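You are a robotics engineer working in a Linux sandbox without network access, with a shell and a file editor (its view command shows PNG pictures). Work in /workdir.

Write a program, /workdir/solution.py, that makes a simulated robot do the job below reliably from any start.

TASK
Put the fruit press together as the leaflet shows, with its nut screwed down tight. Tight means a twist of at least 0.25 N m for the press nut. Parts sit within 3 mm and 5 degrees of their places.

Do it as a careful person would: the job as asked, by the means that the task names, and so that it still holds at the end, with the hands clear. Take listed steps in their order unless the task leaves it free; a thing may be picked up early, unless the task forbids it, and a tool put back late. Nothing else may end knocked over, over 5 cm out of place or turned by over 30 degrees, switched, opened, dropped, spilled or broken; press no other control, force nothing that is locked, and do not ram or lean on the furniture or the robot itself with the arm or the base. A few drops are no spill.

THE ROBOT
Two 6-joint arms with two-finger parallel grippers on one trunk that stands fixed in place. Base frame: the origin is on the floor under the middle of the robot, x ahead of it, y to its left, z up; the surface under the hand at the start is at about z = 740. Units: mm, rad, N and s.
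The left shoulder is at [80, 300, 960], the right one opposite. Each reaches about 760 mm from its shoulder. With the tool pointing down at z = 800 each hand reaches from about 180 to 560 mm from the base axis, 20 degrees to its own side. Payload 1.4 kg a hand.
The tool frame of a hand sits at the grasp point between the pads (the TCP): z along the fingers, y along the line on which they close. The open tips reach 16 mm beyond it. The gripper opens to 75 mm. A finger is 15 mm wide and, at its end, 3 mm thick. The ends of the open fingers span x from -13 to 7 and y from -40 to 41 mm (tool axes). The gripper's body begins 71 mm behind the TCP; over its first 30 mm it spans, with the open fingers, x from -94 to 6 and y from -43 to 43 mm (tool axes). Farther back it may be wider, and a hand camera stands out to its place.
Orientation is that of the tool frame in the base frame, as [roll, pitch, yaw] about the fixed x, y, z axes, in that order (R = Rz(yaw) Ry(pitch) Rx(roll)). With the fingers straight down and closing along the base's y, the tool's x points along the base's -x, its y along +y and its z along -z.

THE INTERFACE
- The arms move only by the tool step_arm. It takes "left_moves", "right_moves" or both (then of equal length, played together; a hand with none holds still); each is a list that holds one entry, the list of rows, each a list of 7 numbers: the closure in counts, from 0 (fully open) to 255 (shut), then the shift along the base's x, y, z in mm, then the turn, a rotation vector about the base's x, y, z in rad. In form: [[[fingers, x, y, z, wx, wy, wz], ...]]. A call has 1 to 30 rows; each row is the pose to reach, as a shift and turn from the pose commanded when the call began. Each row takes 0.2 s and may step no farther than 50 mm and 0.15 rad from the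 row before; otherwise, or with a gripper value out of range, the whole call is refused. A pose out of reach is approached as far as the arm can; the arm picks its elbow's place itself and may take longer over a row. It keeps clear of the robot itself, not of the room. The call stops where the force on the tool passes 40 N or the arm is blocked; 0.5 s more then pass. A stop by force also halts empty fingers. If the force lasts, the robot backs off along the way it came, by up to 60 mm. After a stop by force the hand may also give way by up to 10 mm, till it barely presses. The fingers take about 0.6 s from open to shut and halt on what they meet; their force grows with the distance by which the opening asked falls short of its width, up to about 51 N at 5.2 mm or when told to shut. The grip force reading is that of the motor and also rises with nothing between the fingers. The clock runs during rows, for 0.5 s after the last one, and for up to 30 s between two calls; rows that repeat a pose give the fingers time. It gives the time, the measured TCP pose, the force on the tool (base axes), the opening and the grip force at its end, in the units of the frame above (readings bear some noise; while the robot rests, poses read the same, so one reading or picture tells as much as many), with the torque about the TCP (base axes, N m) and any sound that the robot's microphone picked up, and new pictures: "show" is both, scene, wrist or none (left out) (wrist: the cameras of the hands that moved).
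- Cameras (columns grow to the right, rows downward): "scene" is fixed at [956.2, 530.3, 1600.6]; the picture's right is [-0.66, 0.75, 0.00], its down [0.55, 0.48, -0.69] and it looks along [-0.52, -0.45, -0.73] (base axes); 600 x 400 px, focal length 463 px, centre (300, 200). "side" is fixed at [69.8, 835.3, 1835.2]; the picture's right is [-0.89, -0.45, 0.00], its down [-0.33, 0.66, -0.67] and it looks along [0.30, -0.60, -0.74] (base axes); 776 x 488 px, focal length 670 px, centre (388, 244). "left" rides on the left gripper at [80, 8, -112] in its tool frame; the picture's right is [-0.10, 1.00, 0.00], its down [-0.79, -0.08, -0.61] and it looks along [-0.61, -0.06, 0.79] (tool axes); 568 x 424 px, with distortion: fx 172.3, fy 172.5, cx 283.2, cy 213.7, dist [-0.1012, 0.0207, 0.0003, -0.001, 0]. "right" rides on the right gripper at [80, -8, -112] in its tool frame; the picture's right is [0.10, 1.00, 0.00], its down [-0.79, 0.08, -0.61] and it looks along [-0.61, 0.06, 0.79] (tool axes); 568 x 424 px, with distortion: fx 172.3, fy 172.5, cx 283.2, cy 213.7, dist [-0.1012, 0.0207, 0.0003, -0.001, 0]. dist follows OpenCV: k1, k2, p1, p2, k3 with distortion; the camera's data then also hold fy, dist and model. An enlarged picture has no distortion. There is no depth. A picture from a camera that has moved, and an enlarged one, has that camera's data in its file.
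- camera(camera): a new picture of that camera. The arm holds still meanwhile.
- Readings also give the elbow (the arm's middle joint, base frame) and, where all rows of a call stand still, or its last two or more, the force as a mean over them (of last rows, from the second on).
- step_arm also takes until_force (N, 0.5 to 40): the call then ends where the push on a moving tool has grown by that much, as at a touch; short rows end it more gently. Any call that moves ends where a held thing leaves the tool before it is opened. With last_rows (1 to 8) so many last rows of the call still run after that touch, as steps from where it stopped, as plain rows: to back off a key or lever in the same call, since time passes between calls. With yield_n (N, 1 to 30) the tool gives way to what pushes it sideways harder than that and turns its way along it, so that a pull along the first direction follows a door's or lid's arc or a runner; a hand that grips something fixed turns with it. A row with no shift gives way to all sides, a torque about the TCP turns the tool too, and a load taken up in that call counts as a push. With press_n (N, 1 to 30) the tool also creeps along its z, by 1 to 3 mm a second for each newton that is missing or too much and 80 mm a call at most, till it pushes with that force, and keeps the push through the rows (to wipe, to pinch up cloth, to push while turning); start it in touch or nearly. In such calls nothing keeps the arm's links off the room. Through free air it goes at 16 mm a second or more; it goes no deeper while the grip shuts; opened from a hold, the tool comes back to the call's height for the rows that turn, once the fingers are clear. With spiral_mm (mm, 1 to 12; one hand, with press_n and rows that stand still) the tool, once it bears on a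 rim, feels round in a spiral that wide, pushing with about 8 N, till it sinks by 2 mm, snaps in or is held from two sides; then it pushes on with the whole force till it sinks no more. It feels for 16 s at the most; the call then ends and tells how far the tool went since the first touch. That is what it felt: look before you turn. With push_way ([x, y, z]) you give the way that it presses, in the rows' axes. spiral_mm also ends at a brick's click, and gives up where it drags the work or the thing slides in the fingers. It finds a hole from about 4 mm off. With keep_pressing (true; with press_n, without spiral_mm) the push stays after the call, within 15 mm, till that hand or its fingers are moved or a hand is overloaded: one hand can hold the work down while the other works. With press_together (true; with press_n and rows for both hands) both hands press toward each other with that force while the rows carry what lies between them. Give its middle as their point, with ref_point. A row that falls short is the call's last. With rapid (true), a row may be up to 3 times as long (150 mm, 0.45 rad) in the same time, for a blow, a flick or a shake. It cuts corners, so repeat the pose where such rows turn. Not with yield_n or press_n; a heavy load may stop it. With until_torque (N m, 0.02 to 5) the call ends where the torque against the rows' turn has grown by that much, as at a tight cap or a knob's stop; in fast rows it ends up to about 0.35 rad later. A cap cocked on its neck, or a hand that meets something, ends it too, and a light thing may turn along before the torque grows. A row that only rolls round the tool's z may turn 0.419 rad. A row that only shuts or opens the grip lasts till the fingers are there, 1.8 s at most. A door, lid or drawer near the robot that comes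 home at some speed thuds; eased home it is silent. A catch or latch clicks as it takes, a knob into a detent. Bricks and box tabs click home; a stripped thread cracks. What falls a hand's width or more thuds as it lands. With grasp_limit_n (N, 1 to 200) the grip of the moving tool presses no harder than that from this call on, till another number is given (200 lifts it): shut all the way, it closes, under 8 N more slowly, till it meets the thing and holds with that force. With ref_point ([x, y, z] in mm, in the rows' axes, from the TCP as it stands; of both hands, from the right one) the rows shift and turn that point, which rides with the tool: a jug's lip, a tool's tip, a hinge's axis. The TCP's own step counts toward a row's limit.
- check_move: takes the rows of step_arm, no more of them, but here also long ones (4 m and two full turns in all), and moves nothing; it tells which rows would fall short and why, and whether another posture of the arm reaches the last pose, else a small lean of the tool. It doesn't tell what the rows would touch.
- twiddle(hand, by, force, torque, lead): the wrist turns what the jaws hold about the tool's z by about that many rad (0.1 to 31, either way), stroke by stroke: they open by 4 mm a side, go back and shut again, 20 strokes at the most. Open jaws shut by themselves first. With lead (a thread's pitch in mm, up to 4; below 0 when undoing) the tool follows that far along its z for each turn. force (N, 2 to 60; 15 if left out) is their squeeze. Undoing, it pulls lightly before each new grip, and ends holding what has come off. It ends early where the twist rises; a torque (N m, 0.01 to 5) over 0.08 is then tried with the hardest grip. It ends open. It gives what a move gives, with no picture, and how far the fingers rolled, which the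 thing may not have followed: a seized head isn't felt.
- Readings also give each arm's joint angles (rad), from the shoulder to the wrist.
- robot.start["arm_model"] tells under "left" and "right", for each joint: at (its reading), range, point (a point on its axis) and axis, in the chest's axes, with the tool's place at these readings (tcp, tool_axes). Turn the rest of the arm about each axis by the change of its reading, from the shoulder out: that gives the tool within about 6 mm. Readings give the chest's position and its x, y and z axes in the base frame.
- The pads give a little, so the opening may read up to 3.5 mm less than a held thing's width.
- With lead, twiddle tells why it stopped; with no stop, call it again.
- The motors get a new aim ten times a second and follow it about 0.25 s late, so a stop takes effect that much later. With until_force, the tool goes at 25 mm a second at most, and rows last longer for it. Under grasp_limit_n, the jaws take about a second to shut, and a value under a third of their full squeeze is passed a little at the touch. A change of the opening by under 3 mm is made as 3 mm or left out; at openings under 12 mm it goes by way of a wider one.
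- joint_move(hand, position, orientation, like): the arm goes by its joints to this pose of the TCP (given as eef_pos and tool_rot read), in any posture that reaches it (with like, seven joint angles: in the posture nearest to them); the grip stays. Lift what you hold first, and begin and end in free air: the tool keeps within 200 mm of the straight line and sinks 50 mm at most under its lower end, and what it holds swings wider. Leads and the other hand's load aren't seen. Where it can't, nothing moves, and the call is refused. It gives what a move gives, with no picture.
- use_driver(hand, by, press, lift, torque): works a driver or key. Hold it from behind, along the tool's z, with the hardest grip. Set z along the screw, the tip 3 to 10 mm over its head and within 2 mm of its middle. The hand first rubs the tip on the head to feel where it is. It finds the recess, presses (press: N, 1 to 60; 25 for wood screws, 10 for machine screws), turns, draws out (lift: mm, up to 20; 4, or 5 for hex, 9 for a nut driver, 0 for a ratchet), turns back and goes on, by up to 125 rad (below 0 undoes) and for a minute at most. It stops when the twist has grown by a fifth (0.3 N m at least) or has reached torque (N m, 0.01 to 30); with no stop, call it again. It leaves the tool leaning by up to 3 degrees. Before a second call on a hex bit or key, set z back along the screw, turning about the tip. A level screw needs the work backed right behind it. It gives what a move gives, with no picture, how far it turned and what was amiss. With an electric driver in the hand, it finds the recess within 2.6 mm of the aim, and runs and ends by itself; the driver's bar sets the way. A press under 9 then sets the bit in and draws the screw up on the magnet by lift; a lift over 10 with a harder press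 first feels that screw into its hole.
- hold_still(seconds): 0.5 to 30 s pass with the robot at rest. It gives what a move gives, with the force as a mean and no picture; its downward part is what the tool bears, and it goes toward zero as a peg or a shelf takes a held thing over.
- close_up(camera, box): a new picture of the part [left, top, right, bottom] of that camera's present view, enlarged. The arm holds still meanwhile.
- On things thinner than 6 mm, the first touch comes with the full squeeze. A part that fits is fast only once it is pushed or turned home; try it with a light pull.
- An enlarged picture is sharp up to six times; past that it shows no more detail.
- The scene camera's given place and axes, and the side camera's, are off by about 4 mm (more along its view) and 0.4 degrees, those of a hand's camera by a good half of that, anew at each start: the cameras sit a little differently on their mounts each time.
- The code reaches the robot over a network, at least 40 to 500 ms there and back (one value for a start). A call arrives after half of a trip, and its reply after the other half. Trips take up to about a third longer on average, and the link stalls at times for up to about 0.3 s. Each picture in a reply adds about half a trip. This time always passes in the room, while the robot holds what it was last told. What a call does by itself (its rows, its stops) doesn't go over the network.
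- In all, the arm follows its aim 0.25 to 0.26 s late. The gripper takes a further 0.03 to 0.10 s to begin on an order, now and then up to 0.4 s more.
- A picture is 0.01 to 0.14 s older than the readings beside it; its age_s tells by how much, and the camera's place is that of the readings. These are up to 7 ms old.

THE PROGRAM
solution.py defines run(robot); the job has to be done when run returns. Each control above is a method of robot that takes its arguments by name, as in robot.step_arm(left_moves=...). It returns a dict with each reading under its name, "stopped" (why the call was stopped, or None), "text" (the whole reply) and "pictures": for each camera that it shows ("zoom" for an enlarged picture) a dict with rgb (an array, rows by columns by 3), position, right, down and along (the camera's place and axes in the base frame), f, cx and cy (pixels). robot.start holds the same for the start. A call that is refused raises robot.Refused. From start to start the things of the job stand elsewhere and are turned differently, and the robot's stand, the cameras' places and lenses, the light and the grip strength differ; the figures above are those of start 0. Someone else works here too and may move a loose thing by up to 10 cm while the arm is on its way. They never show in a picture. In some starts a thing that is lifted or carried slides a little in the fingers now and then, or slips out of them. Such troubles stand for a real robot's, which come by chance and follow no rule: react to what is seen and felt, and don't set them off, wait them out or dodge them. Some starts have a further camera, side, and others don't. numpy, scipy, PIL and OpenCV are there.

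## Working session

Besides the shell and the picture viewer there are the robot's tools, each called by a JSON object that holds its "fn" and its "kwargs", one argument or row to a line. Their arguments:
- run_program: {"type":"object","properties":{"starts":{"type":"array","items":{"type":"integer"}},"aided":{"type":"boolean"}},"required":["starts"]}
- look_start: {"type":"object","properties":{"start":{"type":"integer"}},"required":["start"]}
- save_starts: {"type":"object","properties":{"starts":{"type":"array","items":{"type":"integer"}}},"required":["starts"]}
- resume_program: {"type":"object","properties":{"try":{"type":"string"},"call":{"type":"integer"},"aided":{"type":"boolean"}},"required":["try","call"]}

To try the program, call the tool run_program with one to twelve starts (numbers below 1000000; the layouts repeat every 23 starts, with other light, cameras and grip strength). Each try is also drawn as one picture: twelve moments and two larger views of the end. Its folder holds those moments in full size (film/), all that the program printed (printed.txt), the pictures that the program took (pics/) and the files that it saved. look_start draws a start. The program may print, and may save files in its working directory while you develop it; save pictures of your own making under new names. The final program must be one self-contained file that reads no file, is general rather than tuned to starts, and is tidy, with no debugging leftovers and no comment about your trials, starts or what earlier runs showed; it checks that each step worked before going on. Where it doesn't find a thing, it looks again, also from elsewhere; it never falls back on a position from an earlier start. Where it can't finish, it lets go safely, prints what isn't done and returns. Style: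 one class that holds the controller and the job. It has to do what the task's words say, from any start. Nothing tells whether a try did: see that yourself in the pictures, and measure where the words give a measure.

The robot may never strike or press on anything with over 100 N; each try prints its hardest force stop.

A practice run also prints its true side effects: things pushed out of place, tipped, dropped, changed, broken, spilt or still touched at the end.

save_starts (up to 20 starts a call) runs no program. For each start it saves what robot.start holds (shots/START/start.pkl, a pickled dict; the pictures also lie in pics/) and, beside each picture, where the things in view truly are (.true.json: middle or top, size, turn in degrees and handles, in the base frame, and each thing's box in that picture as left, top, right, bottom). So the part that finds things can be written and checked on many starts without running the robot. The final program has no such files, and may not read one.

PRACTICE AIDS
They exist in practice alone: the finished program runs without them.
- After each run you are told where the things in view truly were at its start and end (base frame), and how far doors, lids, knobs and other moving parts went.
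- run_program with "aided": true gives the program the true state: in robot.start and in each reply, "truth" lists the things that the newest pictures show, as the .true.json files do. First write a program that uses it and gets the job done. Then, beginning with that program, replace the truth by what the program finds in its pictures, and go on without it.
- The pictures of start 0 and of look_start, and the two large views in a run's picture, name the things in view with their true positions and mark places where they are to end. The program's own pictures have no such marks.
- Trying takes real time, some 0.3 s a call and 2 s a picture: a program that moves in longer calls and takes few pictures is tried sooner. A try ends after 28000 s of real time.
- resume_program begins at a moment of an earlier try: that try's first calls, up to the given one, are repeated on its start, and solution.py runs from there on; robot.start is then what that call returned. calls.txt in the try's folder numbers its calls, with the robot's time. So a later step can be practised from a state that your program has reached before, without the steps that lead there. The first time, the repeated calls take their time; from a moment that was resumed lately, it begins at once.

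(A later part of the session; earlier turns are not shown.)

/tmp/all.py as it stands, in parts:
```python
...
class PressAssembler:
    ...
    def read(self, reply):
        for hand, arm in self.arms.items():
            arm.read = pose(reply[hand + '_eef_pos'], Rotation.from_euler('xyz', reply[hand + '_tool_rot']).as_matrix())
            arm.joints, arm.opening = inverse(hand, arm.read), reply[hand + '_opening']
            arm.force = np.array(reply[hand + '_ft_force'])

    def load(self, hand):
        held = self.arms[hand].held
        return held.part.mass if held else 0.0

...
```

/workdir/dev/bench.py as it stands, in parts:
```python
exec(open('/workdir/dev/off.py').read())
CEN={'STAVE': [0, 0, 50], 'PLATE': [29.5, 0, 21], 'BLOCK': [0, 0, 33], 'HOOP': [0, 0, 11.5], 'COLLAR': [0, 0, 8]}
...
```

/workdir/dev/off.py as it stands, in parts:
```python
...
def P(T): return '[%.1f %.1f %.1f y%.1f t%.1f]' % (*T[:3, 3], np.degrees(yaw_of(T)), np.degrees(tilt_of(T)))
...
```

```bash
cd /workdir; cat -n src/f_job.py
```

```text
     1	    def survey(self):
     2	        """Finds the stands and all loose parts, on either side of the press."""
     3	        area = self.work_area(7)
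     4	        local = apply(inv(self.base.pose), area)
     5	        sides = [local[:, 1] >= 0, local[:, 1] < 0]
     6	        if self.working:
     7	            self.park(self.working)
     8	        overviews = [self.look('scene', np.vstack([area[side], area[side] + 100 * UP])) for side in sides]
     9	        wanted = [[loaded(*STANDS[0]), 2], [BLOCK, 2], [PLATE, 2], [loaded(*STANDS[1]), 1], [NUT, 1], [COLLAR, 1], [HOOP, 1]]
    10	        for zone, slant, swing in ((local[:, 0] < 90, 0.3, 0), (local[:, 0] > -50, 0.6, 0), (local[:, 0] < 0, 0.3, 0.6),
    11	                                   (local[:, 0] > -150, 0.5, -0.6)):
    12	            sights = []
    13	            for overview, side in sorted(zip(overviews, sides), key=lambda pair: self.nearest_hand(area[pair[1]]) != self.working):
    14	                view = self.view_from_above(self.nearest_hand(area[side]), area[side & zone], slant, swing)
    15	                self.learn(view, BASE.shape, self.press_pose, self.shapes(self.base))
    16	                sights.append(([overview, view], area[side]))
    17	            for overview in overviews:
    18	                overview.camera = self.camera_pose('scene', self.errors)
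    19	            for entry in wanted:
    20	                part, count = entry
    21	                for T in self.find(part, sights, count) if count else ():
    22	                    entry[1] -= 1
    23	                    for piece, place in getattr(part, 'pieces', [(part, np.eye(4))]):
    24	                        self.add(piece, T @ place)
    25	            if not any(count for _, count in wanted):
    26	                self.bench = np.vstack([apply(thing.pose, thing.part.skin) for thing in self.things])
    27	                return
    28	        raise RuntimeError('not to be found: ' + ', '.join(part.name for part, count in wanted if count))
    29	
    30	    def hunt(self, thing):
    31	        """Looks for a thing that isn't seen where it should be: from other sides, and ever farther around."""
    32	        area, middle = self.work_area(5), apply(thing.pose, thing.part.middle)
    33	        distances = np.linalg.norm((area - middle)[:, :2], axis=1)
    34	        for radius, slant, swing in ((130, 0.35, 0), (130, 0.6, 0.7), (220, 0.4, -0.7), (400, 0.4, 0), (1000, 0.5, 0.4)):
    35	            places = area[distances < radius]
    36	            points = np.vstack([places, apply(thing.pose, thing.part.skin)])
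    37	            views = [self.view_from_above(self.nearest_hand(places), points, slant, swing), self.look('scene', points)]
    38	            self.learn(views[0], BASE.shape, self.press_pose, self.shapes(self.base))
    39	            found = fit(views, thing.part.shape, thing.pose, doubt(4, 3, 0.03, 0.08), self.shapes(thing))
    40	            for T in [found.pose] if found.support > SURE else self.find(thing.part, [(views, places)]):
    41	                thing.pose, thing.lost = T, False
    42	                return
    43	        raise RuntimeError(f'the {thing.part.name} is lost')
    44	
    45	    # ---- planning
    46	
    47	    def rate(self, hand, part, poses, shifts, gap, obstacles):
    48	        """The merit of each grip on a part (0 where it won't do), in the best of its like poses, and that pose. The
    49	        tool has to reach each of the shifts from there, with the fingers that much wider than the part."""
    50	        stops = [shifted(poses[:, None] @ part.grips.tools, shift) for shift in [np.zeros(3), *shifts]]
    51	        spare = np.min([self.room(hand, self.posture_for(hand, T)) for T in stops], 0)
    52	        clear = np.full(spare.shape, -np.inf)
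    53	        for width in np.unique(part.grips.widths):
    54	            chosen, balls = (spare > 0.03) & (part.grips.widths == width), gripper_balls(width + gap)
    55	            for T in stops:
    56	                least = clearance(placed_balls(T[chosen], balls), balls[:, 3], obstacles, 6)
    57	                clear[chosen] = least if T is stops[0] else np.minimum(clear[chosen], least)
    58	                chosen &= clear > -1
    59	        merit = 1.5 + np.minimum(spare / 0.2, 1) + 1.5 * np.clip(clear / 5, -1, 1) - part.grips.costs / 2
    60	        merit = np.where(clear > -0.5, merit, 0)
    61	        return SimpleNamespace(hand=hand, merit=merit.max(0), poses=poses[merit.argmax(0)], shifts=shifts)
    62	
    63	    def ways_to_take(self, thing, T):
    64	        return [self.rate(hand, thing.part, likes(T, thing.part.turns), [HOVER * UP], GAP_TO_TAKE, self.obstacles(thing))
    65	                for hand in SIDE]
    66	
    67	    def ways_to_leave(self, part, T, approach, but):
    68	        return [self.rate(hand, part, likes(T, part.fits), approach @ T[:3, :3].T, GAP_TO_LEAVE, self.obstacles(but))
    69	                for hand in SIDE]
    70	
    71	    def best_plan(self, thing, takes, leaves):
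    72	        """The best hand and grip that serve both to take a thing and to leave it. Grips that have failed count less."""
    73	        grips = thing.part.grips
    74	        merits = np.sqrt([take.merit * leave.merit for take, leave in zip(takes, leaves)])
    75	        for side, hand in enumerate(SIDE):
    76	            merits[side] += 0.1 * (hand == self.working) * (merits[side] > 0)
    77	            for failed in thing.failures:
    78	                merits[side, np.abs(grips.tools[:, :3, 2] @ failed.tool[:3, 2]) > 0.97] *= 0.85 if hand == failed.hand else 1
    79	        side, grip = np.unravel_index(merits.argmax(), merits.shape)
    80	        return SimpleNamespace(thing=thing, hand=takes[side].hand, merit=merits.max(), start=takes[side].poses[grip],
    81	                               end=inv(self.base.pose) @ leaves[side].poses[grip], shifts=leaves[side].shifts, final=False,
    82	                               tool=grips.tools[grip], width=grips.widths[grip])
    83	
    84	    def choose(self, part, places):
    85	        """A plan to bring a loose part to the first of the places, such that the other ones find parts too."""
    86	        loose = [thing for thing in self.things if thing.part is part and not thing.placed]
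    87	        astray = [thing for thing in loose if self.in_press(thing.pose)]
    88	        takes = [self.ways_to_take(thing, thing.pose) for thing in loose]
    89	        leaves = [self.ways_to_leave(part, self.base.pose @ place, part.approach, (astray or [None])[0]) for place in places]
    90	        plans = [[self.best_plan(thing, take, leave) for thing, take in zip(loose, takes)] for leave in leaves]
    91	        merits = np.array([[plan.merit for plan in row] for row in plans])
    92	        merits[0] = 2 * merits[0] + [20 * any(thing is other for other in astray) for thing in loose]
    93	        chosen = linear_sum_assignment(merits, maximize=True)[1][0]
    94	        plan = plans[0][chosen]
    95	        plan.final = True
    96	        return plan if plan.merit > GOOD else self.relay(plan, takes[chosen], leaves[0])
    97	
    98	    def in_press(self, T):
    99	        return np.linalg.norm((T - self.base.pose)[:2, 3]) < 125 and T[2, 3] > BENCH_Z + 35
   100	
   101	    def spots(self, thing):
   102	        """Where a thing may be set down for a while, the nearest first, each with its approach."""
   103	        for stand, part, slots in STANDS:
   104	            if part is thing.part:
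   105	                poses = [other.pose @ slot for other in self.things if other.part is stand for slot in slots]
   106	                taken = [other.pose for other in self.things if other.part is part and other is not thing]
   107	                return [(T, part.approach) for T in poses if all(np.linalg.norm((T - S)[:3, 3]) > 20 for S in taken)]
   108	        part, here = thing.part, apply(thing.pose, thing.part.middle)
   109	        outline = cv2.convexHull(self.bench[:, :2].astype(np.float32))
   110	        places = level(here[:2] + np.mgrid[-280:281:35, -280:281:35].reshape(2, -1).T, BENCH_Z)
   111	        places = [p for p in places[np.argsort(np.linalg.norm(places - here, axis=1))]
   112	                  if cv2.pointPolygonTest(outline, tuple(p[:2]), True) > 25]
   113	        yaws = np.arange(0, 2 * np.pi / part.turns, np.pi / 6)
   114	        poses = np.array([standing(*p, yaw) @ pose(-part.middle * [1, 1, 0]) for p in places for yaw in yaws])
   115	        skins = placed_balls(poses, part.skin) + 25 * UP
   116	        clear = np.minimum(*(clearance(skins - down * UP * (skins[..., 2:] > BENCH_Z + 40), np.zeros(len(part.skin)),
   117	                                       self.obstacles(thing)) for down in (0, 20)))
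   118	        return [(T, np.array([25 * UP, 6 * UP])) for T in poses[clear > 12]]
   119	
   120	    def relay(self, direct, takes, leaves):
   121	        """A plan that sets a thing down where a hand can take it on to its place, if that beats the direct plan."""
   122	        thing, best, merit = direct.thing, direct, direct.merit + 0.4
   123	        for count, (T, approach) in enumerate(self.spots(thing)):
   124	            first = self.best_plan(thing, takes, self.ways_to_leave(thing.part, T, approach, thing))
   125	            if first.merit > merit:
   126	                both = min(first.merit, self.best_plan(thing, self.ways_to_take(thing, T), leaves).merit)
   127	                if both > merit:
   128	                    best, merit = first, both
   129	            if merit > min(GOOD + 0.8 - count / 60, max(leave.merit.max() for leave in leaves) - 0.3) and best.merit > 0:
   130	                break
   131	        if best.merit == 0:
   132	            raise RuntimeError(f'no hand can bring the {thing.part.name} to its place')
   133	        return best
   134	
   135	    # ---- handling
   136	
   137	    def take(self, plan):
   138	        """Grips a thing and lifts it."""
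   139	        hand, thing, arm = plan.hand, plan.thing, self.arms[plan.hand]
   140	        thing.pose = plan.start
   141	        self.set_fingers(hand, plan.width + GAP_TO_TAKE)
   142	        self.travel(hand, shifted(thing.pose @ plan.tool, HOVER * UP))
   143	        skin = apply(thing.pose, thing.part.skin)
   144	        view = self.look(hand, np.vstack([skin + shift for shift in 14 * np.vstack([np.eye(3), -np.eye(3)])]))
   145	        found = fit([view], thing.part.shape, thing.pose, doubt(4, 1.5, 0.01, 0.06), self.shapes(thing))
   146	        if found.support < FOUND:
   147	            thing.lost = True
   148	            raise RuntimeError(f'the {thing.part.name} is not where it was')
   149	        thing.pose = found.pose
   150	        T = thing.pose @ plan.tool
   151	        self.servo(hand, shifted(T, (HOVER - 8) * UP), PAD, 3)
   152	        self.glide(hand, shifted(T, 3 * UP))
   153	        self.servo(hand, T, PAD, 1.5)
   154	        self.move_fingers(hand, 0)
   155	        if not plan.width - 4.5 < arm.opening < plan.width + 3:
   156	            thing.lost = True
   157	            raise RuntimeError(f'the fingers missed the {thing.part.name}')
   158	        # Closing centres the part and squares it to the pads; the rest of the tool's miss stays in the hold.
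   159	        miss = offset(inv(T @ pose(PAD)) @ self.tool(hand) @ pose(PAD), np.eye(4)) * [1, 0, 1, 0, 1, 0]
   160	        arm.held, arm.width = thing, arm.opening
   161	        arm.hold = pose(PAD) @ inv(twist(np.eye(4), miss)) @ inv(plan.tool @ pose(PAD))
   162	        skins = apply(thing.pose, thing.part.skin) + np.arange(2, LIFT + 1, 2)[:, None, None] * UP
   163	        headroom = clearance(skins, np.zeros(skins.shape[1]), [(BASE.solid, self.base.pose)])
   164	        tight = headroom < np.minimum(headroom[0] - 1, 1.9)
   165	        self.glide(hand, shifted(self.tool(hand), (max(2 * tight.argmax() - 3, 4) if tight.any() else LIFT) * UP), 8)
   166	
   167	    def examine_hold(self, hand):
   168	        """Measures how the held thing lies in the fingers. A slide is believed only where it fits clearly better."""
   169	        arm = self.arms[hand]
   170	        thing = arm.held
   171	        points = apply(thing.pose, thing.part.skin)
   172	        views = self.look_at_press(hand, points) if self.in_press(thing.pose) else [self.look(hand, points)]
   173	        T = self.tool(hand)
   174	        lever = np.eye(6)
   175	        lever[:3, 3:] = np.cross(arm.hold[:3, 3] - PAD, np.eye(3))
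   176	        best, expected = FOUND - 0.05, thing.pose
   177	        for slide, swing in ((1.5, 0.022), (3.5, 0.06), (8, 0.2)):
   178	            spread = np.kron(np.eye(2), T[:3, :3]) @ lever * [slide, 0.7, slide, 0.015, swing, 0.02]
   179	            found = fit(views, thing.part.shape, expected, spread @ spread.T, self.shapes(thing))
   180	            if found.support > best + 0.05:
   181	                best, arm.hold, thing.pose = found.support, inv(T) @ found.pose, found.pose
   182	
   183	    def height_over(self, hand, target):
   184	        return self.arms[hand].held.pose[2, 3] - target[2, 3]
   185	
   186	    def jiggle(self, hand, T, radius, force):
   187	        """Presses down and feels round in a spiral, out to that radius and back."""
   188	        turns = np.arange(0, 3 + radius / 2, 1 / 7)[1:]
   189	        radii = radius * np.minimum(turns / (turns[-1] - 0.5), 2 * (turns[-1] - turns))
   190	        circle = about(2, 2 * np.pi * turns)[..., 0] * radii[:, None]
   191	        self.follow(hand, self.posture_for(hand, shifted(T, circle)), push=-force * UP, free=False)
   192	
   193	    def lower(self, hand, target, height):
   194	        """Lowers the held thing from that height into its guides. Tells whether it went home."""
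   195	        T = target @ inv(self.arms[hand].hold)
   196	        for stage in [height - 11, -3] if height > 15 else [-3]:
   197	            self.glide(hand, shifted(T, stage * UP), 5, free=False)
   198	            searches = [(3, 3), (7, 3), (11, 4), (5, 8)]
   199	            while self.height_over(hand, target) > max(stage, 0) + 3:
   200	                if not searches:
   201	                    return False
   202	                self.jiggle(hand, shifted(T, (self.height_over(hand, target) - 2) * UP), *searches.pop(0))
   203	        return True
   204	
   205	    def leave(self, hand):
   206	        """Eases the arm, opens the fingers and draws them up."""
   207	        arm = self.arms[hand]
   208	        arm.held = None
   209	        self.follow(hand, [self.posture(hand)], free=False)
   210	        self.move_fingers(hand, max(arm.opening + GAP_TO_LEAVE + 2, 13))
   211	        self.glide(hand, shifted(self.tool(hand), LIFT * UP))
   212	
   213	    def put(self, plan):
   214	        """Brings the held thing to the plan's end and leaves it there."""
   215	        hand, arm, drop = plan.hand, self.arms[plan.hand], plan.thing.part.drop * plan.final
   216	
   217	        def tool_at(shift):
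   218	            return shifted(self.base.pose @ plan.end, shift) @ inv(arm.hold)
   219	
   220	        self.travel(hand, tool_at(plan.shifts[0]))
   221	        for _ in range(3):
   222	            self.examine_hold(hand)
   223	            self.servo(hand, tool_at(plan.shifts[-1] + 4 * UP), arm.hold[:3, 3], 2.5)
   224	            self.servo(hand, tool_at(plan.shifts[-1]), arm.hold[:3, 3], 1.0)
   225	            if self.lower(hand, shifted(self.base.pose @ plan.end, drop * UP), plan.shifts[-1][2] - drop):
   226	                self.leave(hand)
   227	                plan.thing.pose = shifted(plan.thing.pose, -drop * UP)
   228	                return
   229	            self.glide(hand, tool_at(plan.shifts[-1] + 6 * UP))
   230	        raise RuntimeError(f'the {plan.thing.part.name} does not go into its place')
   231	
   232	    def sits(self, plan):
   233	        """Looks whether the thing just left sits in its place."""
   234	        thing, part = plan.thing, plan.thing.part
   235	        views = self.look_at_press(plan.hand, apply(thing.pose, part.skin))
   236	        found = fit(views, part.shape, thing.pose, doubt(2, 3, 0.03, 0.04), self.shapes(thing))
   237	        thing.pose, thing.lost = found.pose, found.support < FOUND
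   238	        miss = offset(found.pose @ pose(part.middle), self.base.pose @ plan.end @ pose(part.middle))
   239	        turn = miss[3:] if part.fits < 10 else miss[3:5]
   240	        return not thing.lost and np.linalg.norm(miss[:3]) < 2.6 and np.linalg.norm(turn) < np.radians(4)
   241	
   242	    def recover(self, plan):
   243	        """Frees the hand after a plan has failed; what it still holds goes back to where it was taken from."""
   244	        hand, arm = plan.hand, self.arms[plan.hand]
   245	        self.find_aim(hand)
   246	        if not arm.held:
   247	            self.move_fingers(hand, arm.opening + GAP_TO_LEAVE + 2)
   248	        self.glide(hand, shifted(self.tool(hand), (10 if arm.held else LIFT) * UP), free=False)
   249	        if arm.held:
   250	            plan.end, plan.shifts, plan.final = inv(self.base.pose) @ plan.start, np.outer([36, 24], UP), False
   251	            self.put(plan)
   252	
   253	    # ---- screwing the nut down
   254	
   255	    def crank_poses(self, hand, nut, lean, angles, rise=0.0):
   256	        """The tool with its fingertips at the nut's bar, by those angles round from the side that faces away from it."""
   257	        centre = np.r_[self.base.pose[:2, 3], nut.pose[2, 3] + BAR_HEIGHT - 8 + rise]
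   258	        bearing = bearing_of(hand, centre)
   259	        R = tool_turn(bearing + 0.35 * (np.minimum(angles, np.pi) - np.pi / 2), lean)
   260	        return pose(centre + CRANK_RADIUS * about(2, bearing + angles)[..., 0] - R @ TIP, R)
   261	
   262	    def crank_angle(self, hand):
   263	        centre = self.base.pose[:3, 3]
   264	        way = apply(self.tool(hand), TIP) - centre
   265	        return (np.arctan2(way[1], way[0]) - bearing_of(hand, centre) + 0.8) % (2 * np.pi) - 0.8
   266	
   267	    def choose_crank(self, nut):
   268	        """The hand and the lean that serve best to push the bar round."""
   269	        balls, obstacles = gripper_balls(0), self.obstacles(nut) + [(drum(17, 0, 41), nut.pose)]
   270	
   271	        def merit(option):
   272	            tools = np.vstack([self.crank_poses(option[0], nut, option[1], np.linspace(0.35, 4.5, 15), rise) for rise in (-4, 30)])
   273	            spare = self.room(option[0], self.posture_for(option[0], tools)).min()
   274	            clear = clearance(placed_balls(tools, balls), balls[:, 3], obstacles).min()
   275	            return min(spare / 0.2, 1) + min(clear / 5, 1) - 0.5 * option[1]
   276	
   277	        return max(product(SIDE, np.arange(0.6, 1.25, 0.05)), key=merit)
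   278	
   279	    def strain(self, hand, nut, lean):
   280	        """Leans the fingertips on the bar harder and harder. Tells whether it stands the full twist."""
   281	        for share in (0.5, 0.8, 1, 1):
   282	            angle = self.crank_angle(hand)
   283	            way = about(2, bearing_of(hand, self.base.pose[:3, 3]) + angle - np.pi / 2)[:, 0]
   284	            self.follow(hand, self.posture_for(hand, self.crank_poses(hand, nut, lean, np.full(2, angle))),
   285	                        push=share * TWIST / CRANK_RADIUS * way, free=False)
   286	            if angle - self.crank_angle(hand) > 0.3:
   287	                return False
   288	        return angle - self.crank_angle(hand) < 0.06 and -self.arms[hand].force @ way * CRANK_RADIUS > TWIST / 2
   289	
   290	    def crank(self, hand, nut, lean):
   291	        """Pushes the bar on by about half a turn. Tells whether the nut has become tight."""
   292	        def sweep(angles, rise=0.0):
   293	            return self.posture_for(hand, self.crank_poses(hand, nut, lean, angles, rise))
   294	
   295	        angle = (yaw_of(nut.pose) - bearing_of(hand, nut.pose[:3, 3]) - 0.8) % np.pi + 1.4
   296	        self.travel(hand, self.crank_poses(hand, nut, lean, angle, 32))
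   297	        self.glide(hand, self.crank_poses(hand, nut, lean, angle))
   298	        step = 0.7 if nut.pose[2, 3] < BENCH_Z + NUT_SEAT + 3 else 2.0
   299	        tight = False
   300	        while angle > 0.4 and not tight:
   301	            start, angle = angle, max(angle - step, 0.35)
   302	            self.follow(hand, sweep(np.linspace(start, angle, int((start - angle) / 0.25) + 2)[1:]), free=False)
   303	            if self.crank_angle(hand) > angle + 0.3:
   304	                tight = self.strain(hand, nut, lean)
   305	                angle = self.crank_angle(hand)
   306	        angle = self.crank_angle(hand) + 0.15
   307	        self.follow(hand, [sweep(angle)] * 2 + [sweep(angle, rise) for rise in (11, 22, 32)], free=False)
   308	        return tight
   309	
   310	    def look_at_nut(self, hand, nut):
   311	        """Measures the height of the nut on the spindle and the turn of its bar."""
   312	        centre = np.r_[self.base.pose[:2, 3], nut.pose[2, 3]]
   313	        views = self.look_at_press(hand, centre + drum(62, -5, 45).corners[0])
   314	        others = self.shapes(nut)
   315	        seen = [[(view, thinned(visible_edges(view, NUT.shape, T, others), 150)) for view in views]
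   316	                for T in likes(pose(centre), 48)[:24]]
   317	        turn = np.argmax([sum(agreement(view, e, e.uv[None], 4)[0] for view, e in both if len(e.uv)) for both in seen])
   318	        found = fit(views, NUT.shape, standing(*centre, turn * np.pi / 24), doubt(1, 2, 0.02, 0.1), others)
   319	        nut.pose = found.pose
   320	        if found.support < FOUND or np.linalg.norm(nut.pose[:2, 3] - centre[:2]) > 4 or tilt_of(nut.pose) > 0.12:
   321	            nut.lost, nut.placed = found.support < FOUND, False
   322	            raise RuntimeError('the nut is not on the spindle')
   323	
   324	    def tighten(self, nut):
   325	        """Cranks the nut down till it has twice stood the full twist."""
   326	        hand, lean = self.choose_crank(nut)
   327	        self.travel(hand, self.crank_poses(hand, nut, lean, np.pi / 2, 45))
   328	        self.move_fingers(hand, 0)
   329	        self.look_at_nut(hand, nut)
   330	        proofs = 0
   331	        for _ in range(24):
   332	            proofs = proofs + 1 if self.crank(hand, nut, lean) else 0
   333	            self.look_at_nut(hand, nut)
   334	            if proofs >= 2 and nut.pose[2, 3] < BENCH_Z + NUT_SEAT + 3:
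   335	                return
   336	        raise RuntimeError('the nut does not come tight')
   337	
   338	    # ---- the job
   339	
   340	    def prepare(self):
   341	        for hand in SIDE:
   342	            self.find_aim(hand)
   343	            self.follow(hand, np.linspace(self.posture(hand), self.posture(hand) - [0, 0.25, 0, 0, 0, 0], 5)[1:])
   344	            self.park(hand)
   345	        self.find_base()
   346	        for hand in SIDE:
   347	            self.calibrate(hand)
   348	            self.learn_fingers(hand)
   349	        self.survey()
   350	
   351	    def do_step(self, number):
   352	        """Brings a part to its place in that step of the leaflet, and sees that it sits there."""
   353	        part = STEPS[number][0]
   354	        places = [place for other, place in STEPS[number:] if other is part]
   355	        for _ in range(8):
   356	            for thing in self.things:
   357	                if thing.lost:
   358	                    self.hunt(thing)
   359	            plan = self.choose(part, places)
   360	            try:
   361	                self.take(plan)
   362	                self.put(plan)
   363	                if not plan.final:
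   364	                    continue
   365	                if self.sits(plan):
   366	                    plan.thing.placed = True
   367	                    return plan.thing
   368	                print(f'the {part.name} does not sit right; trying again')
   369	            except RuntimeError as trouble:
   370	                print(f'{trouble}; trying again')
   371	                self.recover(plan)
   372	            plan.thing.failures.append(plan)
   373	        raise RuntimeError(f'the {part.name} does not stay in its place')
   374	
   375	    def assemble(self):
   376	        self.prepare()
   377	        for number in range(len(STEPS)):
   378	            last = self.do_step(number)
   379	        self.tighten(last)
   380	        self.park(self.working)
   381	
   382	
   383	def run(robot):
   384	    PressAssembler(robot).assemble()
```

```bash
cd /workdir; cat dev/wrap.py dev/build.sh dev/res.sh dev/lg.sh dev/off.py dev/z1.py dev/sub.py
```

```text
# ======================================================================== dev wrapper
import pickle, time, traceback, os, sys
np.set_printoptions(precision=2, suppress=True, linewidth=200)
_D = SimpleNamespace(log=None, t0=time.time(), clock=0, n=0, depth=0, job=None, truth=[], quiet=0, rec=None, last=None)
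_NAMES = {id(v.shape): k for k, v in list(globals().items()) if hasattr(v, 'shape') and hasattr(v, 'skin')}


def say(*a):
    print('%6.1f %5.0f ' % (_D.clock, time.time() - _D.t0) + ' ' * _D.depth, *a, file=_D.log, flush=True)


def _p(T):
    return '[%.1f %.1f %.1f y%.1f t%.1f]' % (*T[:3, 3], np.degrees(yaw_of(T)), np.degrees(tilt_of(T)))


def _x(x):
    return '[%.1f %.1f %.1f | %.1f %.1f %.1f]' % (*x[:3], *np.degrees(x[3:]))


def _s(a):
    if isinstance(a, np.ndarray) and a.shape == (4, 4): return _p(a)
    if isinstance(a, np.ndarray): return str(a.ravel()) if a.size < 7 else '<%s>' % (a.shape,)
    if hasattr(a, 'merit') and hasattr(a, 'tool'): return '{%s %s merit %.2f w%d lean %.0f pad %s %s -> %s%s}' % (a.thing.part.name, a.hand, a.merit, a.width, np.degrees(np.arccos(-a.tool[2, 2])), apply(a.tool, PAD).round(), _p(a.start), _p(a.end), '' if a.final else ' RELAY')
    if hasattr(a, 'part'): return a.part.name + _p(a.pose)
    if hasattr(a, 'skin'): return a.name
    if hasattr(a, 'rgb'): return 'v%d' % a.number
    if isinstance(a, (list, tuple)): return '(' + ' '.join(map(_s, a[:6])) + ')'
    if isinstance(a, (float, np.floating)): return '%.2f' % a
    if isinstance(a, (str, int, bool, np.bool_, type(None))): return str(a)
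    if isinstance(a, SimpleNamespace) and not hasattr(a, 'planes'): return '{' + ' '.join(k + '=' + _s(v) for k, v in vars(a).items()) + '}'
    return '.'


class _Robot:
    def __init__(s, robot): s.robot, s.start, s.Refused, s.calls = robot, robot.start, robot.Refused, 0

    def __getattr__(s, name):
        def call(**kw):
            r = getattr(s.robot, name)(**kw); s.calls += 1
            _D.clock = r.get('clock', _D.clock); _D.last = r
            if r.get('truth'): _D.truth = r['truth']
            extra = [l for l in r['text'].split('\n') if not l.startswith(('left_', 'right_', 'clock', 'chest', 'truth', 'left joints', 'right joints'))]
            if name != 'close_up' and (r.get('stopped') or any(extra)): say('ROBOT', name, r.get('stopped'), extra)
            return r
        return call


def _draw(view, shape, T, others, text):
    im = (255 * (view.rgb / 255) ** 0.7).astype(np.uint8)
    E = visible_edges(view, shape, T, others)
    if len(E.uv):
        for uv, w, g in zip(E.uv, E.way, nearest_peaks(*edge_peaks(view, E, 4), np.zeros(len(E.uv)), 1.2)[1]):
            t = w[::-1] * [1, -1]
            cv2.line(im, tuple(np.rint((uv - t) * 16).astype(int)), tuple(np.rint((uv + t) * 16).astype(int)), (0, 255, 255) if g > .4 else (255, 0, 255), 1, cv2.LINE_AA, 4)
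    cv2.putText(im, text, (3, 30), 0, .5, (255, 255, 0))
    return im[..., ::-1]


_TRUTH = {'STAVE': 'oak stave', 'PLATE': 'half plate', 'BLOCK': 'press block', 'HOOP': 'steel hoop', 'COLLAR': 'thrust collar'}


def _truth(name, T):
    near = [t for t in _D.truth if t['name'] == _TRUTH.get(name)]
    if not near: return ''
    c = apply(T, {'STAVE': [0, 0, 50], 'PLATE': [29.5, 0, 21], 'BLOCK': [0, 0, 33], 'HOOP': [0, 0, 11.5], 'COLLAR': [0, 0, 8]}[name])
    t = min(near, key=lambda t: np.linalg.norm(c - t['centre']))
    return 'TRUE-EST %s yaw %s tilt %s' % (np.array(t['centre']) - c, t['yaw'], t['tilt'])


_fit = fit


def fit(views, shape, prior, cov, others, **kw):
    f = _fit(views, shape, prior, cov, others, **kw)
    if not _D.quiet:
        name = _NAMES.get(id(shape), 'shape')
        say('fit', name, _s(views), 'sup %.2f n %d' % (f.support, f.count), _x(offset(f.pose, prior)), _p(f.pose), _truth(name, f.pose))
        for v in views: cv2.imwrite('fits/%03d_%s.jpg' % (v.number, name), _draw(v, shape, f.pose, others, '%s %.2f' % (name, f.support)))
        pickle.dump(('fit', name, [(v.number, v.camera) for v in views], prior, cov, [(_NAMES.get(id(s)), T) for s, T in others], f.pose, f.support), _D.rec); _D.rec.flush()
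    return f


def _wrap(name, quiet=False, result=True):
    if not hasattr(PressAssembler, name): return
    inner = getattr(PressAssembler, name)

    def outer(self, *a, **kw):
        say(name, *map(_s, a), *(k + '=' + _s(v) for k, v in kw.items())); _D.depth += 1; _D.quiet += quiet
        try: r = inner(self, *a, **kw)
        except RuntimeError as e:
            if not hasattr(e, 'said'): say('TROUBLE', e); e.said = True
            raise
        finally: _D.depth -= 1; _D.quiet -= quiet
        if r is not None and result: say(' ->', _s(r))
        return r
    setattr(PressAssembler, name, outer)


_look, _follow = PressAssembler.look, PressAssembler.follow


def _dev_look(self, camera, points):
    v = _look(self, camera, points); _D.n += 1; v.number = _D.n
    pic = dict(_D.last['pictures']['zoom']); pic['rgb'] = cv2.imencode('.png', pic['rgb'])[1]
    pickle.dump(('view', v.number, camera, pic, v.camera, {h: (a.opening, self.tool(h)) for h, a in self.arms.items()}), _D.rec); _D.rec.flush()
    return v


def _dev_follow(self, hand, postures, *a, **kw):
    q0 = self.posture(hand)
    try: return _follow(self, hand, postures, *a, **kw)
    finally:
        arm = self.arms[hand]; T = self.tool_for(hand, postures[-1]); pt = arm.hold[:3, 3] if arm.held else PAD
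        say('.', 'call', self.robot.calls, hand[0], len(postures), 'miss', apply(self.tool(hand), pt) - apply(T, pt), 'F', arm.force, 'open %.1f' % arm.opening)
        pickle.dump(('move', hand, q0, np.array(postures), self.posture(hand), inverse(hand, arm.aim), arm.joints, arm.force, _D.last[hand + '_moment'], self.load(hand), kw), _D.rec)


PressAssembler.look, PressAssembler.follow = _dev_look, _dev_follow
for _n in 'park calibrate learn_fingers survey travel do_step choose relay take put examine_hold lower jiggle leave sits hunt recover tighten strain crank choose_crank'.split(): _wrap(_n)
_wrap('find', quiet=True); _wrap('find_base', quiet=True)


def _state(job):
    return dict(errors=job.errors, cov=job.cov, mounts=job.mounts, working=job.working, bias={h: a.bias for h, a in job.arms.items()},
                aim={h: a.aim for h, a in job.arms.items()}, closure={h: a.closure for h, a in job.arms.items()}, calls=job.robot.calls, bench=job.bench,
                things=[(_NAMES[id(t.part.shape)], t.pose, t.placed) for t in job.things],
                held={h: ([t is a.held for t in job.things].index(True), a.hold, a.width) for h, a in job.arms.items() if a.held})


def _restore(job, st):
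    job.errors, job.cov, job.mounts, job.working = st['errors'], st['cov'], st['mounts'], st['working']
    job.things = [SimpleNamespace(part=globals()[n], pose=T, placed=p, lost=False, failures=[]) for n, T, p in st['things']]; job.base = job.things[0]
    for h, a in job.arms.items(): a.bias, a.aim, a.closure, a.astray = st['bias'][h], st['aim'][h], st['closure'][h], False
    if job.cov[33, 33] > 1e-3:
        for h in SIDE:
            r = np.arange(69)[ARM[h]][REST]; job.errors[r] = 0; job.cov[r] = 0; job.cov[:, r] = 0; job.cov[r, r] = ARM_SPREAD[REST] ** 2
    job.robot.calls = st['calls']; job.bench = st['bench']
    for h, (i, hold, width) in st.get('held', {}).items(): job.arms[h].held, job.arms[h].hold, job.arms[h].width = job.things[i], hold, width


def mark(job, name):
    pickle.dump(_state(job), open('states/%s.pkl' % name, 'wb')); say('=== MARK', name, 'after call', job.robot.calls)


if hasattr(PressAssembler, 'do_step'):
    _do_step = PressAssembler.do_step

    def _dev_step(self, number):
        pickle.dump(_state(self), open('states/%02d.pkl' % number, 'wb')); say('=== STEP', number, 'after call', self.robot.calls)
        return _do_step(self, number)
    PressAssembler.do_step = _dev_step


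def _main(job):
    job.assemble()


def run(robot):
    _D.log = open('log.txt', 'w'); _D.rec = open('rec.pkl', 'wb'); _D.t0 = time.time()
    for d in ('fits', 'states'): os.makedirs(d, exist_ok=True)
    if 'scene' not in robot.start['pictures'] or 'left' not in robot.start['pictures']:
        robot.start['pictures'].update(pickle.load(open(_FROM + '/states/pictures.pkl', 'rb')))
    pickle.dump({k: v for k, v in robot.start['pictures'].items() if k != 'zoom'}, open('states/pictures.pkl', 'wb'))
    _D.job = job = PressAssembler(_Robot(robot)); _D.last = robot.start
    try: _main(job)
    except Exception: say(traceback.format_exc()); print(traceback.format_exc()[-300:])
    pickle.dump(_state(job), open('states/end.pkl', 'wb')); say('END cpu %.0f' % time.process_time())
#!/bin/bash
# build.sh [final | extra files...]
cd /workdir
if [ "$1" = final ]; then cat src/*.py > solution.py; else cat src/*.py dev/wrap.py "$@" > solution.py; fi
python -c "
import ast;ast.parse(open('solution.py').read())" && wc -l solution.py
#!/bin/bash
# res.sh RUN STEP LAST [extra]: build a solution that resumes RUN at STEP and goes on till LAST; prints the call to resume at
cat > /tmp/res.py <<X


_FROM = '/workdir/runs/$1'


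def _main(job):
    _restore(job, pickle.load(open('/workdir/runs/$1/states/' + '$2'.zfill(2) + '.pkl', 'rb')))
    for number in range(${FROM:-$2}, $3 + 1): job.do_step(number) if number < 18 else (job.tighten([t for t in job.things if t.part is NUT][0]), job.park(job.working))
    _after(job)


def _after(job): pass
X
/workdir/dev/build.sh /tmp/res.py $4
python -c "
import pickle;print('call',pickle.load(open('/workdir/runs/$1/states/'+'$2'.zfill(2)+'.pkl','rb'))['calls'])"
#!/bin/bash
# lg.sh RUN STEP [STEP2]: compact log of steps
f=/workdir/runs/$1/log.txt
sed -n "/=== STEP $2 /,/=== STEP $((${3:-$2}+1)) /p" $f | grep -v "^ \[\|fit BASE\|do_step\| take {\| put {\| sits {\|choose" | cut -c14-${W:-190}
import os
os.environ['OMP_NUM_THREADS']=os.environ['OPENBLAS_NUM_THREADS']='1'
import pickle, time, sys, json, glob
from PIL import Image
open('/tmp/all.py','w').write(''.join(open(f).read() for f in sorted(glob.glob('/workdir/src/*.py'))))
for _f in ('/tmp/all.py','/workdir/dev/tools.py'): exec(compile(open(_f).read(),_f,'exec'))
cv2.setNumThreads(1)
np.set_printoptions(precision=2,suppress=True,linewidth=190,legacy='1.25')
def records(run):
    with open(f'/workdir/runs/{run}/rec.pkl','rb') as f:
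        while True:
            try: yield pickle.load(f)
            except Exception: return
def views_of(run,want=None):
    V={}
    for r in records(run):
        if r[0]=='view' and (want is None or r[1] in want):
            _,n,name,pic,cam,arms=r; pic['rgb']=cv2.imdecode(pic['rgb'],1); v=new_view(pic); v.name=name; v.camera=cam; v.number=n; v.arms=arms; v.raw=pic['rgb']
            for h,(o,T) in arms.items():
                v.screens.append((gripper_shape(round(o)),T))
                if h!=name: v.screens.append((arm_shape(h,inverse(h,T)),np.eye(4)))
            V[n]=v
    return V
def job_of(run,state='end',cls=None):
    st=pickle.load(open(f'/workdir/runs/{run}/states/{state}.pkl','rb'))
    class R: start=pickle.load(open('/workdir/shots/0/start.pkl','rb'))
    job=(cls or PressAssembler)(R)
    job.errors, job.cov, job.mounts = st['errors'], st['cov'], st['mounts']
    job.things=[SimpleNamespace(part=globals()[n],pose=T,placed=p,lost=False,failures=[]) for n,T,p in st['things']]; job.base=job.things[0]
    job.bench=np.vstack([apply(t.pose,t.part.skin) for t in job.things])
    return job
def P(T): return '[%.1f %.1f %.1f y%.1f t%.1f]' % (*T[:3, 3], np.degrees(yaw_of(T)), np.degrees(tilt_of(T)))
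def X(x): return '[%.1f %.1f %.1f | %.1f %.1f %.1f]' % (*x[:3], *np.degrees(x[3:]))


def _main(job):
    rng = np.random.default_rng(0); out = []; hand = 'right'; arm = job.arms[hand]
    job.find_aim(hand)
    balls = gripper_balls(20)
    while len(out) < 220:
        bearing = rng.uniform(-1.9, 1.0); r = rng.uniform(130, 300)
        p = SHOULDER[hand] * [1, 1, 0] + [r * np.cos(bearing), r * np.sin(bearing), rng.uniform(760, 900)]
        T = pose(p, about(2, bearing + rng.choice([0, 1]) * rng.uniform(-2, 2)) @ about(1, -rng.uniform(-0.7, 0.8)) @ DOWNWARD)
        S = shifted(T, 70 * np.array([np.cos(bearing), np.sin(bearing), 0.5]))
        c = clearance(placed_balls(T[None], balls), balls[:, 3], [(TRUNK, standing(z=BENCH_Z))], 200)
        c = clearance(placed_balls(shifted(T, 500 * UP)[None], balls), balls[:, 3], [(TRUNK, standing(z=BENCH_Z + 500))], 200)[0]
        if min(room(inverse(hand, T)), room(inverse(hand, S))) < 0.05 or not -5 < c < 75: continue
        q0, q1 = arm.joints, inverse(hand, S)
        way = [forward(hand, q) for q in np.linspace(q0, q1, 6)[1:]] + [T]
        rows = [[190, *offset(W, arm.aim).tolist()] for W in way]
        try: text = job.robot.robot.check_move(**{hand + '_moves': [rows]})['text']
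        except Exception as e: text = 'REFUSED ' + str(e)
        out.append((T, S, c, text)); say('%.1f' % c, _p(T), text[:260].replace('\n', ' | '))
    pickle.dump(out, open('guard.pkl', 'wb'))
def sub(f,a,b):
    f='/workdir/'+f; s=open(f).read(); assert s.count(a)==1,(f,a,s.count(a)); open(f,'w').write(s.replace(a,b))
def cut(f,a,b,new):
    "replace from the start of a up to (not including) b"
    f='/workdir/'+f; s=open(f).read(); assert s.count(a)==1,(f,a,s.count(a)); i=s.index(a); j=s.index(b,i+1) if b else len(s); open(f,'w').write(s[:i]+new+s[j:])
```

```bash
cd /workdir; cat > /tmp/g.py <<'E'
exec(open('/workdir/dev/off.py').read())
G=pickle.load(open('/workdir/runs/020_start0/guard.pkl','rb'))
from collections import Counter
import re
print(Counter(re.sub(r'[-\d.]+','#',g[3])[:200] for g in G).most_common(8))
rows=[]
for T,S,c,t in G:
    bad='row 6' in t or 'rows' in t and 'body' in t
    rows.append((c,'body' in t,T,t))
for c,b,T,t in sorted(rows,key=lambda r:r[0]):
    if b and c>8: print('%.1f'%c,P(T),T[:3,2].round(2),t[:150].replace('\n','|'))
print([ '%.0f'%r[0] for r in sorted(rows,key=lambda r:r[0]) if not r[1]][:60])
E
python /tmp/g.py
```

```text
[('every row is in reach', 155), ("right hand would fall short: row # (row #: the arm would meet the robot's body; short by # mm and # rad; no clear posture reaches the last pose from here; it does with the tool turned by [#, #, #] rad", 43), ("right hand would fall short: row # (row #: the arm would meet the robot's body; short by # mm and # rad; no clear posture reaches the last pose from here)", 18), ('right hand would fall short: row #, # (row #: joint # at its end (# is at the shoulder); short by # mm and # rad; no clear posture reaches the last pose from here)', 2), ('right hand would fall short: row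 #, # (row #: joint # at its end (# is at the shoulder); short by # mm and # rad; another posture of the arm reaches the last pose)', 1), ('right hand would fall short: row #, # (row #: joint # at its end (# is at the shoulder); short by # mm and # rad; no clear posture reaches the last pose from here; it does with the tool turned by [#, ', 1)]
8.1 [205.2 -200.5 854.3 y-145.6 t166.1] [ 0.2   0.14 -0.97] right hand would fall short: row 6 (row 6: the arm would meet the robot's body; short by 23.0 mm and 0.0 rad; no clear posture reaches the last pose f
8.2 [164.4 -408.0 819.8 y134.0 t172.3] [-0.09  0.1  -0.99] right hand would fall short: row 6 (row 6: the arm would meet the robot's body; short by 11.0 mm and 0.0 rad; no clear posture reaches the last pose f
9.0 [238.1 -122.0 770.7 y-135.0 t166.1] [ 0.17  0.17 -0.97] right hand would fall short: row 6 (row 6: the arm would meet the robot's body; short by 11.0 mm and 0.0 rad; no clear posture reaches the last pose f
10.0 [206.9 -191.0 784.0 y-110.7 t150.7] [ 0.17  0.46 -0.87] right hand would fall short: row 6 (row 6: the arm would meet the robot's body; short by 40.0 mm and 0.0 rad; no clear posture reaches the last pose f
10.1 [222.1 -280.9 896.1 y-173.3 t147.8] [ 0.53  0.06 -0.85] right hand would fall short: row 6 (row 6: the arm would meet the robot's body; short by 63.0 mm and 0.0 rad; no clear posture reaches the last pose f
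11.4 [5.3 -474.2 825.5 y40.9 t175.1] [-0.07 -0.06 -1.  ] right hand would fall short: row 6 (row 6: the arm would meet the robot's body; short by 6.0 mm and 0.0 rad; no clear posture reaches the last pose fr
11.5 [230.4 -61.0 760.4 y-125.5 t161.8] [ 0.18  0.25 -0.95] right hand would fall short: row 6 (row 6: the arm would meet the robot's body; short by 25.0 mm and 0.0 rad; no clear posture reaches the last pose f
11.8 [275.4 -154.3 805.9 y-145.9 t146.2] [ 0.46  0.31 -0.83] right hand would fall short: row 6 (row 6: the arm would meet the robot's body; short by 20.0 mm and 0.0 rad; no clear posture reaches the last pose f
12.1 [119.8 -424.8 797.3 y16.2 t143.5] [ 0.57  0.17 -0.8 ] right hand would fall short: row 6 (row 6: the arm would meet the robot's body; short by 71.0 mm and 0.0 rad; no clear posture reaches the last pose f
13.4 [169.2 -436.2 803.6 y29.6 t176.7] [-0.05 -0.03 -1.  ] right hand would fall short: row 6 (row 6: the arm would meet the robot's body; short by 54.0 mm and 0.0 rad; no clear posture reaches the last pose f
13.5 [199.2 -222.3 842.1 y-101.2 t135.8] [ 0.14  0.68 -0.72] right hand would fall short: row 6 (row 6: the arm would meet the robot's body; short by 16.0 mm and 0.0 rad; no clear posture reaches the last pose f
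13.5 [196.4 -114.4 804.8 y-86.8 t156.7] [ 0.02 -0.4  -0.92] right hand would fall short: row 6 (row 6: the arm would meet the robot's body; short by 68.0 mm and 0.0 rad; no clear posture reaches the last pose f
13.9 [167.1 -173.9 820.9 y-170.5 t168.3] [-0.2  -0.03 -0.98] right hand would fall short: row 6 (row 6: the arm would meet the robot's body; short by 24.0 mm and 0.0 rad; no clear posture reaches the last pose f
15.8 [191.3 -317.3 775.6 y94.9 t170.3] [-0.01  0.17 -0.99] right hand would fall short: row 6 (row 6: the arm would meet the robot's body; short by 38.0 mm and 0.0 rad; no clear posture reaches the last pose f
16.2 [231.2 -358.6 819.2 y53.0 t150.6] [ 0.3   0.39 -0.87] right hand would fall short: row 6 (row 6: the arm would meet the robot's body; short by 59.0 mm and 0.0 rad; no clear posture reaches the last pose f
16.4 [223.4 -232.6 770.3 y-115.6 t151.4] [ 0.21  0.43 -0.88] right hand would fall short: row 6 (row 6: the arm would meet the robot's body; short by 16.0 mm and 0.0 rad; no clear posture reaches the last pose f
16.5 [303.9 -346.7 779.1 y169.2 t142.7] [ 0.6  -0.11 -0.8 ] right hand would fall short: row 6 (row 6: the arm would meet the robot's body; short by 17.0 mm and 0.0 rad; no clear posture reaches the last pose f
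16.6 [50.0 -457.8 872.2 y-171.0 t171.2] [-0.15 -0.02 -0.99] right hand would fall short: row 6 (row 6: the arm would meet the robot's body; short by 7.0 mm and 0.0 rad; no clear posture reaches the last pose fr
17.7 [207.0 -339.3 767.3 y80.0 t151.5] [ 0.08  0.47 -0.88] right hand would fall short: row 6 (row 6: the arm would meet the robot's body; short by 40.0 mm and 0.0 rad; no clear posture reaches the last pose f
17.8 [14.9 -559.1 791.3 y80.1 t136.8] [-0.12 -0.67 -0.73] right hand would fall short: row 6 (row 6: the arm would meet the robot's body; short by 36.0 mm and 0.0 rad; no clear posture reaches the last pose f
18.4 [168.4 -550.2 791.0 y113.4 t136.4] [ 0.27 -0.63 -0.72] right hand would fall short: row 6 (row 6: the arm would meet the robot's body; short by 36.0 mm and 0.0 rad; no clear posture reaches the last pose f
18.5 [247.2 -201.4 792.5 y-55.2 t162.8] [ 0.17 -0.24 -0.96] right hand would fall short: row 6 (row 6: the arm would meet the robot's body; short by 37.0 mm and 0.0 rad; no clear posture reaches the last pose f
18.5 [131.1 -446.2 772.5 y129.2 t158.0] [-0.24  0.29 -0.93] right hand would fall short: row 6 (row 6: the arm would meet the robot's body; short by 6.0 mm and 0.0 rad; no clear posture reaches the last pose fr
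20.4 [183.7 -403.2 869.5 y155.2 t164.6] [ 0.24 -0.11 -0.96] right hand would fall short: row 6 (row 6: the arm would meet the robot's body; short by 17.0 mm and 0.0 rad; no clear posture reaches the last pose f
23.5 [221.6 -535.5 781.6 y124.5 t147.6] [ 0.3  -0.44 -0.84] right hand would fall short: row 6 (row 6: the arm would meet the robot's body; short by 32.0 mm and 0.0 rad; no clear posture reaches the last pose f
23.9 [157.2 -424.9 861.1 y-161.7 t151.5] [-0.45 -0.15 -0.88] right hand would fall short: row 6 (row 6: the arm would meet the robot's body; short by 37.0 mm and 0.0 rad; no clear posture reaches the last pose f
24.6 [192.4 -98.4 824.6 y128.3 t160.5] [-0.21  0.26 -0.94] right hand would fall short: row 6 (row 6: the arm would meet the robot's body; short by 23.0 mm and 0.0 rad; no clear posture reaches the last pose f
29.4 [116.1 -482.1 791.2 y-155.1 t175.7] [-0.07 -0.03 -1.  ] right hand would fall short: row 6 (row 6: the arm would meet the robot's body; short by 43.0 mm and 0.0 rad; no clear posture reaches the last pose f
30.9 [180.9 -424.6 803.0 y-158.2 t177.8] [-0.04 -0.01 -1.  ] right hand would fall short: row 6 (row 6: the arm would meet the robot's body; short by 16.0 mm and 0.0 rad; no clear posture reaches the last pose f
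32.5 [193.9 -315.9 860.7 y173.2 t176.0] [ 0.07 -0.01 -1.  ] right hand would fall short: row 6 (row 6: the arm would meet the robot's body; short by 41.0 mm and 0.0 rad; no clear posture reaches the last pose f
34.2 [77.5 -468.4 862.4 y153.9 t176.0] [ 0.06 -0.03 -1.  ] right hand would fall short: row 6 (row 6: the arm would meet the robot's body; short by 7.0 mm and 0.0 rad; no clear posture reaches the last pose fr
34.4 [229.9 -142.4 773.7 y-110.0 t150.4] [ 0.17  0.46 -0.87] right hand would fall short: row 6 (row 6: the arm would meet the robot's body; short by 9.0 mm and 0.0 rad; no clear posture reaches the last pose fr
35.9 [226.2 -323.0 866.9 y172.1 t174.4] [ 0.1  -0.01 -1.  ] right hand would fall short: row 6 (row 6: the arm would meet the robot's body; short by 9.0 mm and 0.0 rad; no clear posture reaches the last pose fr
36.0 [226.5 -299.2 869.3 y82.8 t142.6] [ 0.08  0.6  -0.79] right hand would fall short: row 6 (row 6: the arm would meet the robot's body; short by 8.0 mm and 0.0 rad; no clear posture reaches the last pose fr
39.2 [153.1 -429.9 854.5 y94.2 t168.2] [-0.01  0.2  -0.98] right hand would fall short: row 6 (row 6: the arm would meet the robot's body; short by 14.0 mm and 0.0 rad; no clear posture reaches the last pose f
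39.6 [207.3 -371.7 890.1 y154.1 t168.8] [ 0.18 -0.09 -0.98] right hand would fall short: row 6 (row 6: the arm would meet the robot's body; short by 19.0 mm and 0.0 rad; no clear posture reaches the last pose f
39.6 [-23.7 -575.7 793.5 y73.1 t139.3] [-0.19 -0.62 -0.76] right hand would fall short: row 6 (row 6: the arm would meet the robot's body; short by 14.0 mm and 0.0 rad; no clear posture reaches the last pose f
40.4 [63.3 -438.4 850.1 y91.4 t170.7] [-0.    0.16 -0.99] right hand would fall short: row 6 (row 6: the arm would meet the robot's body; short by 8.0 mm and 0.0 rad; no clear posture reaches the last pose fr
40.7 [248.1 -197.1 821.0 y-71.1 t164.9] [ 0.08 -0.25 -0.97] right hand would fall short: row 6 (row 6: the arm would meet the robot's body; short by 9.0 mm and 0.0 rad; no clear posture reaches the last pose fr
42.1 [194.1 -169.3 867.0 y-124.0 t154.8] [-0.24 -0.35 -0.91] right hand would fall short: row 6 (row 6: the arm would meet the robot's body; short by 12.0 mm and 0.0 rad; no clear posture reaches the last pose f
43.2 [190.9 -362.6 862.0 y154.4 t147.0] [-0.49  0.24 -0.84] right hand would fall short: row 6 (row 6: the arm would meet the robot's body; short by 5.0 mm and 0.0 rad; no clear posture reaches the last pose fr
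45.4 [91.8 -437.8 868.3 y79.7 t165.2] [ 0.05  0.25 -0.97] right hand would fall short: row 6 (row 6: the arm would meet the robot's body; short by 9.0 mm and 0.0 rad; no clear posture reaches the last pose fr
47.6 [70.6 -443.5 824.2 y94.2 t140.2] [-0.05  0.64 -0.77] right hand would fall short: row 6 (row 6: the arm would meet the robot's body; short by 8.0 mm and 0.0 rad; no clear posture reaches the last pose fr
49.7 [163.5 -480.0 766.4 y-169.2 t142.1] [ 0.6   0.12 -0.79] right hand would fall short: row 6 (row 6: the arm would meet the robot's body; short by 22.0 mm and 0.0 rad; no clear posture reaches the last pose f
54.1 [23.4 -482.2 768.8 y4.4 t164.2] [-0.27 -0.02 -0.96] right hand would fall short: row 6 (row 6: the arm would meet the robot's body; short by 20.0 mm and 0.0 rad; no clear posture reaches the last pose f
55.9 [108.9 -487.3 761.0 y-177.3 t148.0] [-0.53 -0.03 -0.85] right hand would fall short: row 6 (row 6: the arm would meet the robot's body; short by 14.0 mm and 0.0 rad; no clear posture reaches the last pose f
57.5 [172.3 -477.8 797.0 y53.3 t170.4] [-0.1  -0.13 -0.99] right hand would fall short: row 6 (row 6: the arm would meet the robot's body; short by 5.0 mm and 0.0 rad; no clear posture reaches the last pose fr
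62.3 [160.6 -493.5 777.1 y174.6 t138.2] [ 0.66 -0.06 -0.75] right hand would fall short: row 6 (row 6: the arm would meet the robot's body; short by 11.0 mm and 0.0 rad; no clear posture reaches the last pose f
['-5', '-2', '-2', '-1', '-1', '-1', '2', '5', '5', '6', '8', '9', '10', '10', '12', '13', '13', '13', '13', '13', '14', '14', '15', '16', '16', '17', '18', '18', '19', '20', '22', '23', '23', '23', '24', '26', '27', '27', '27', '27', '28', '28', '28', '29', '29', '29', '30', '30', '30', '31', '31', '31', '31', '31', '31', '31', '32', '32', '32', '33']
```

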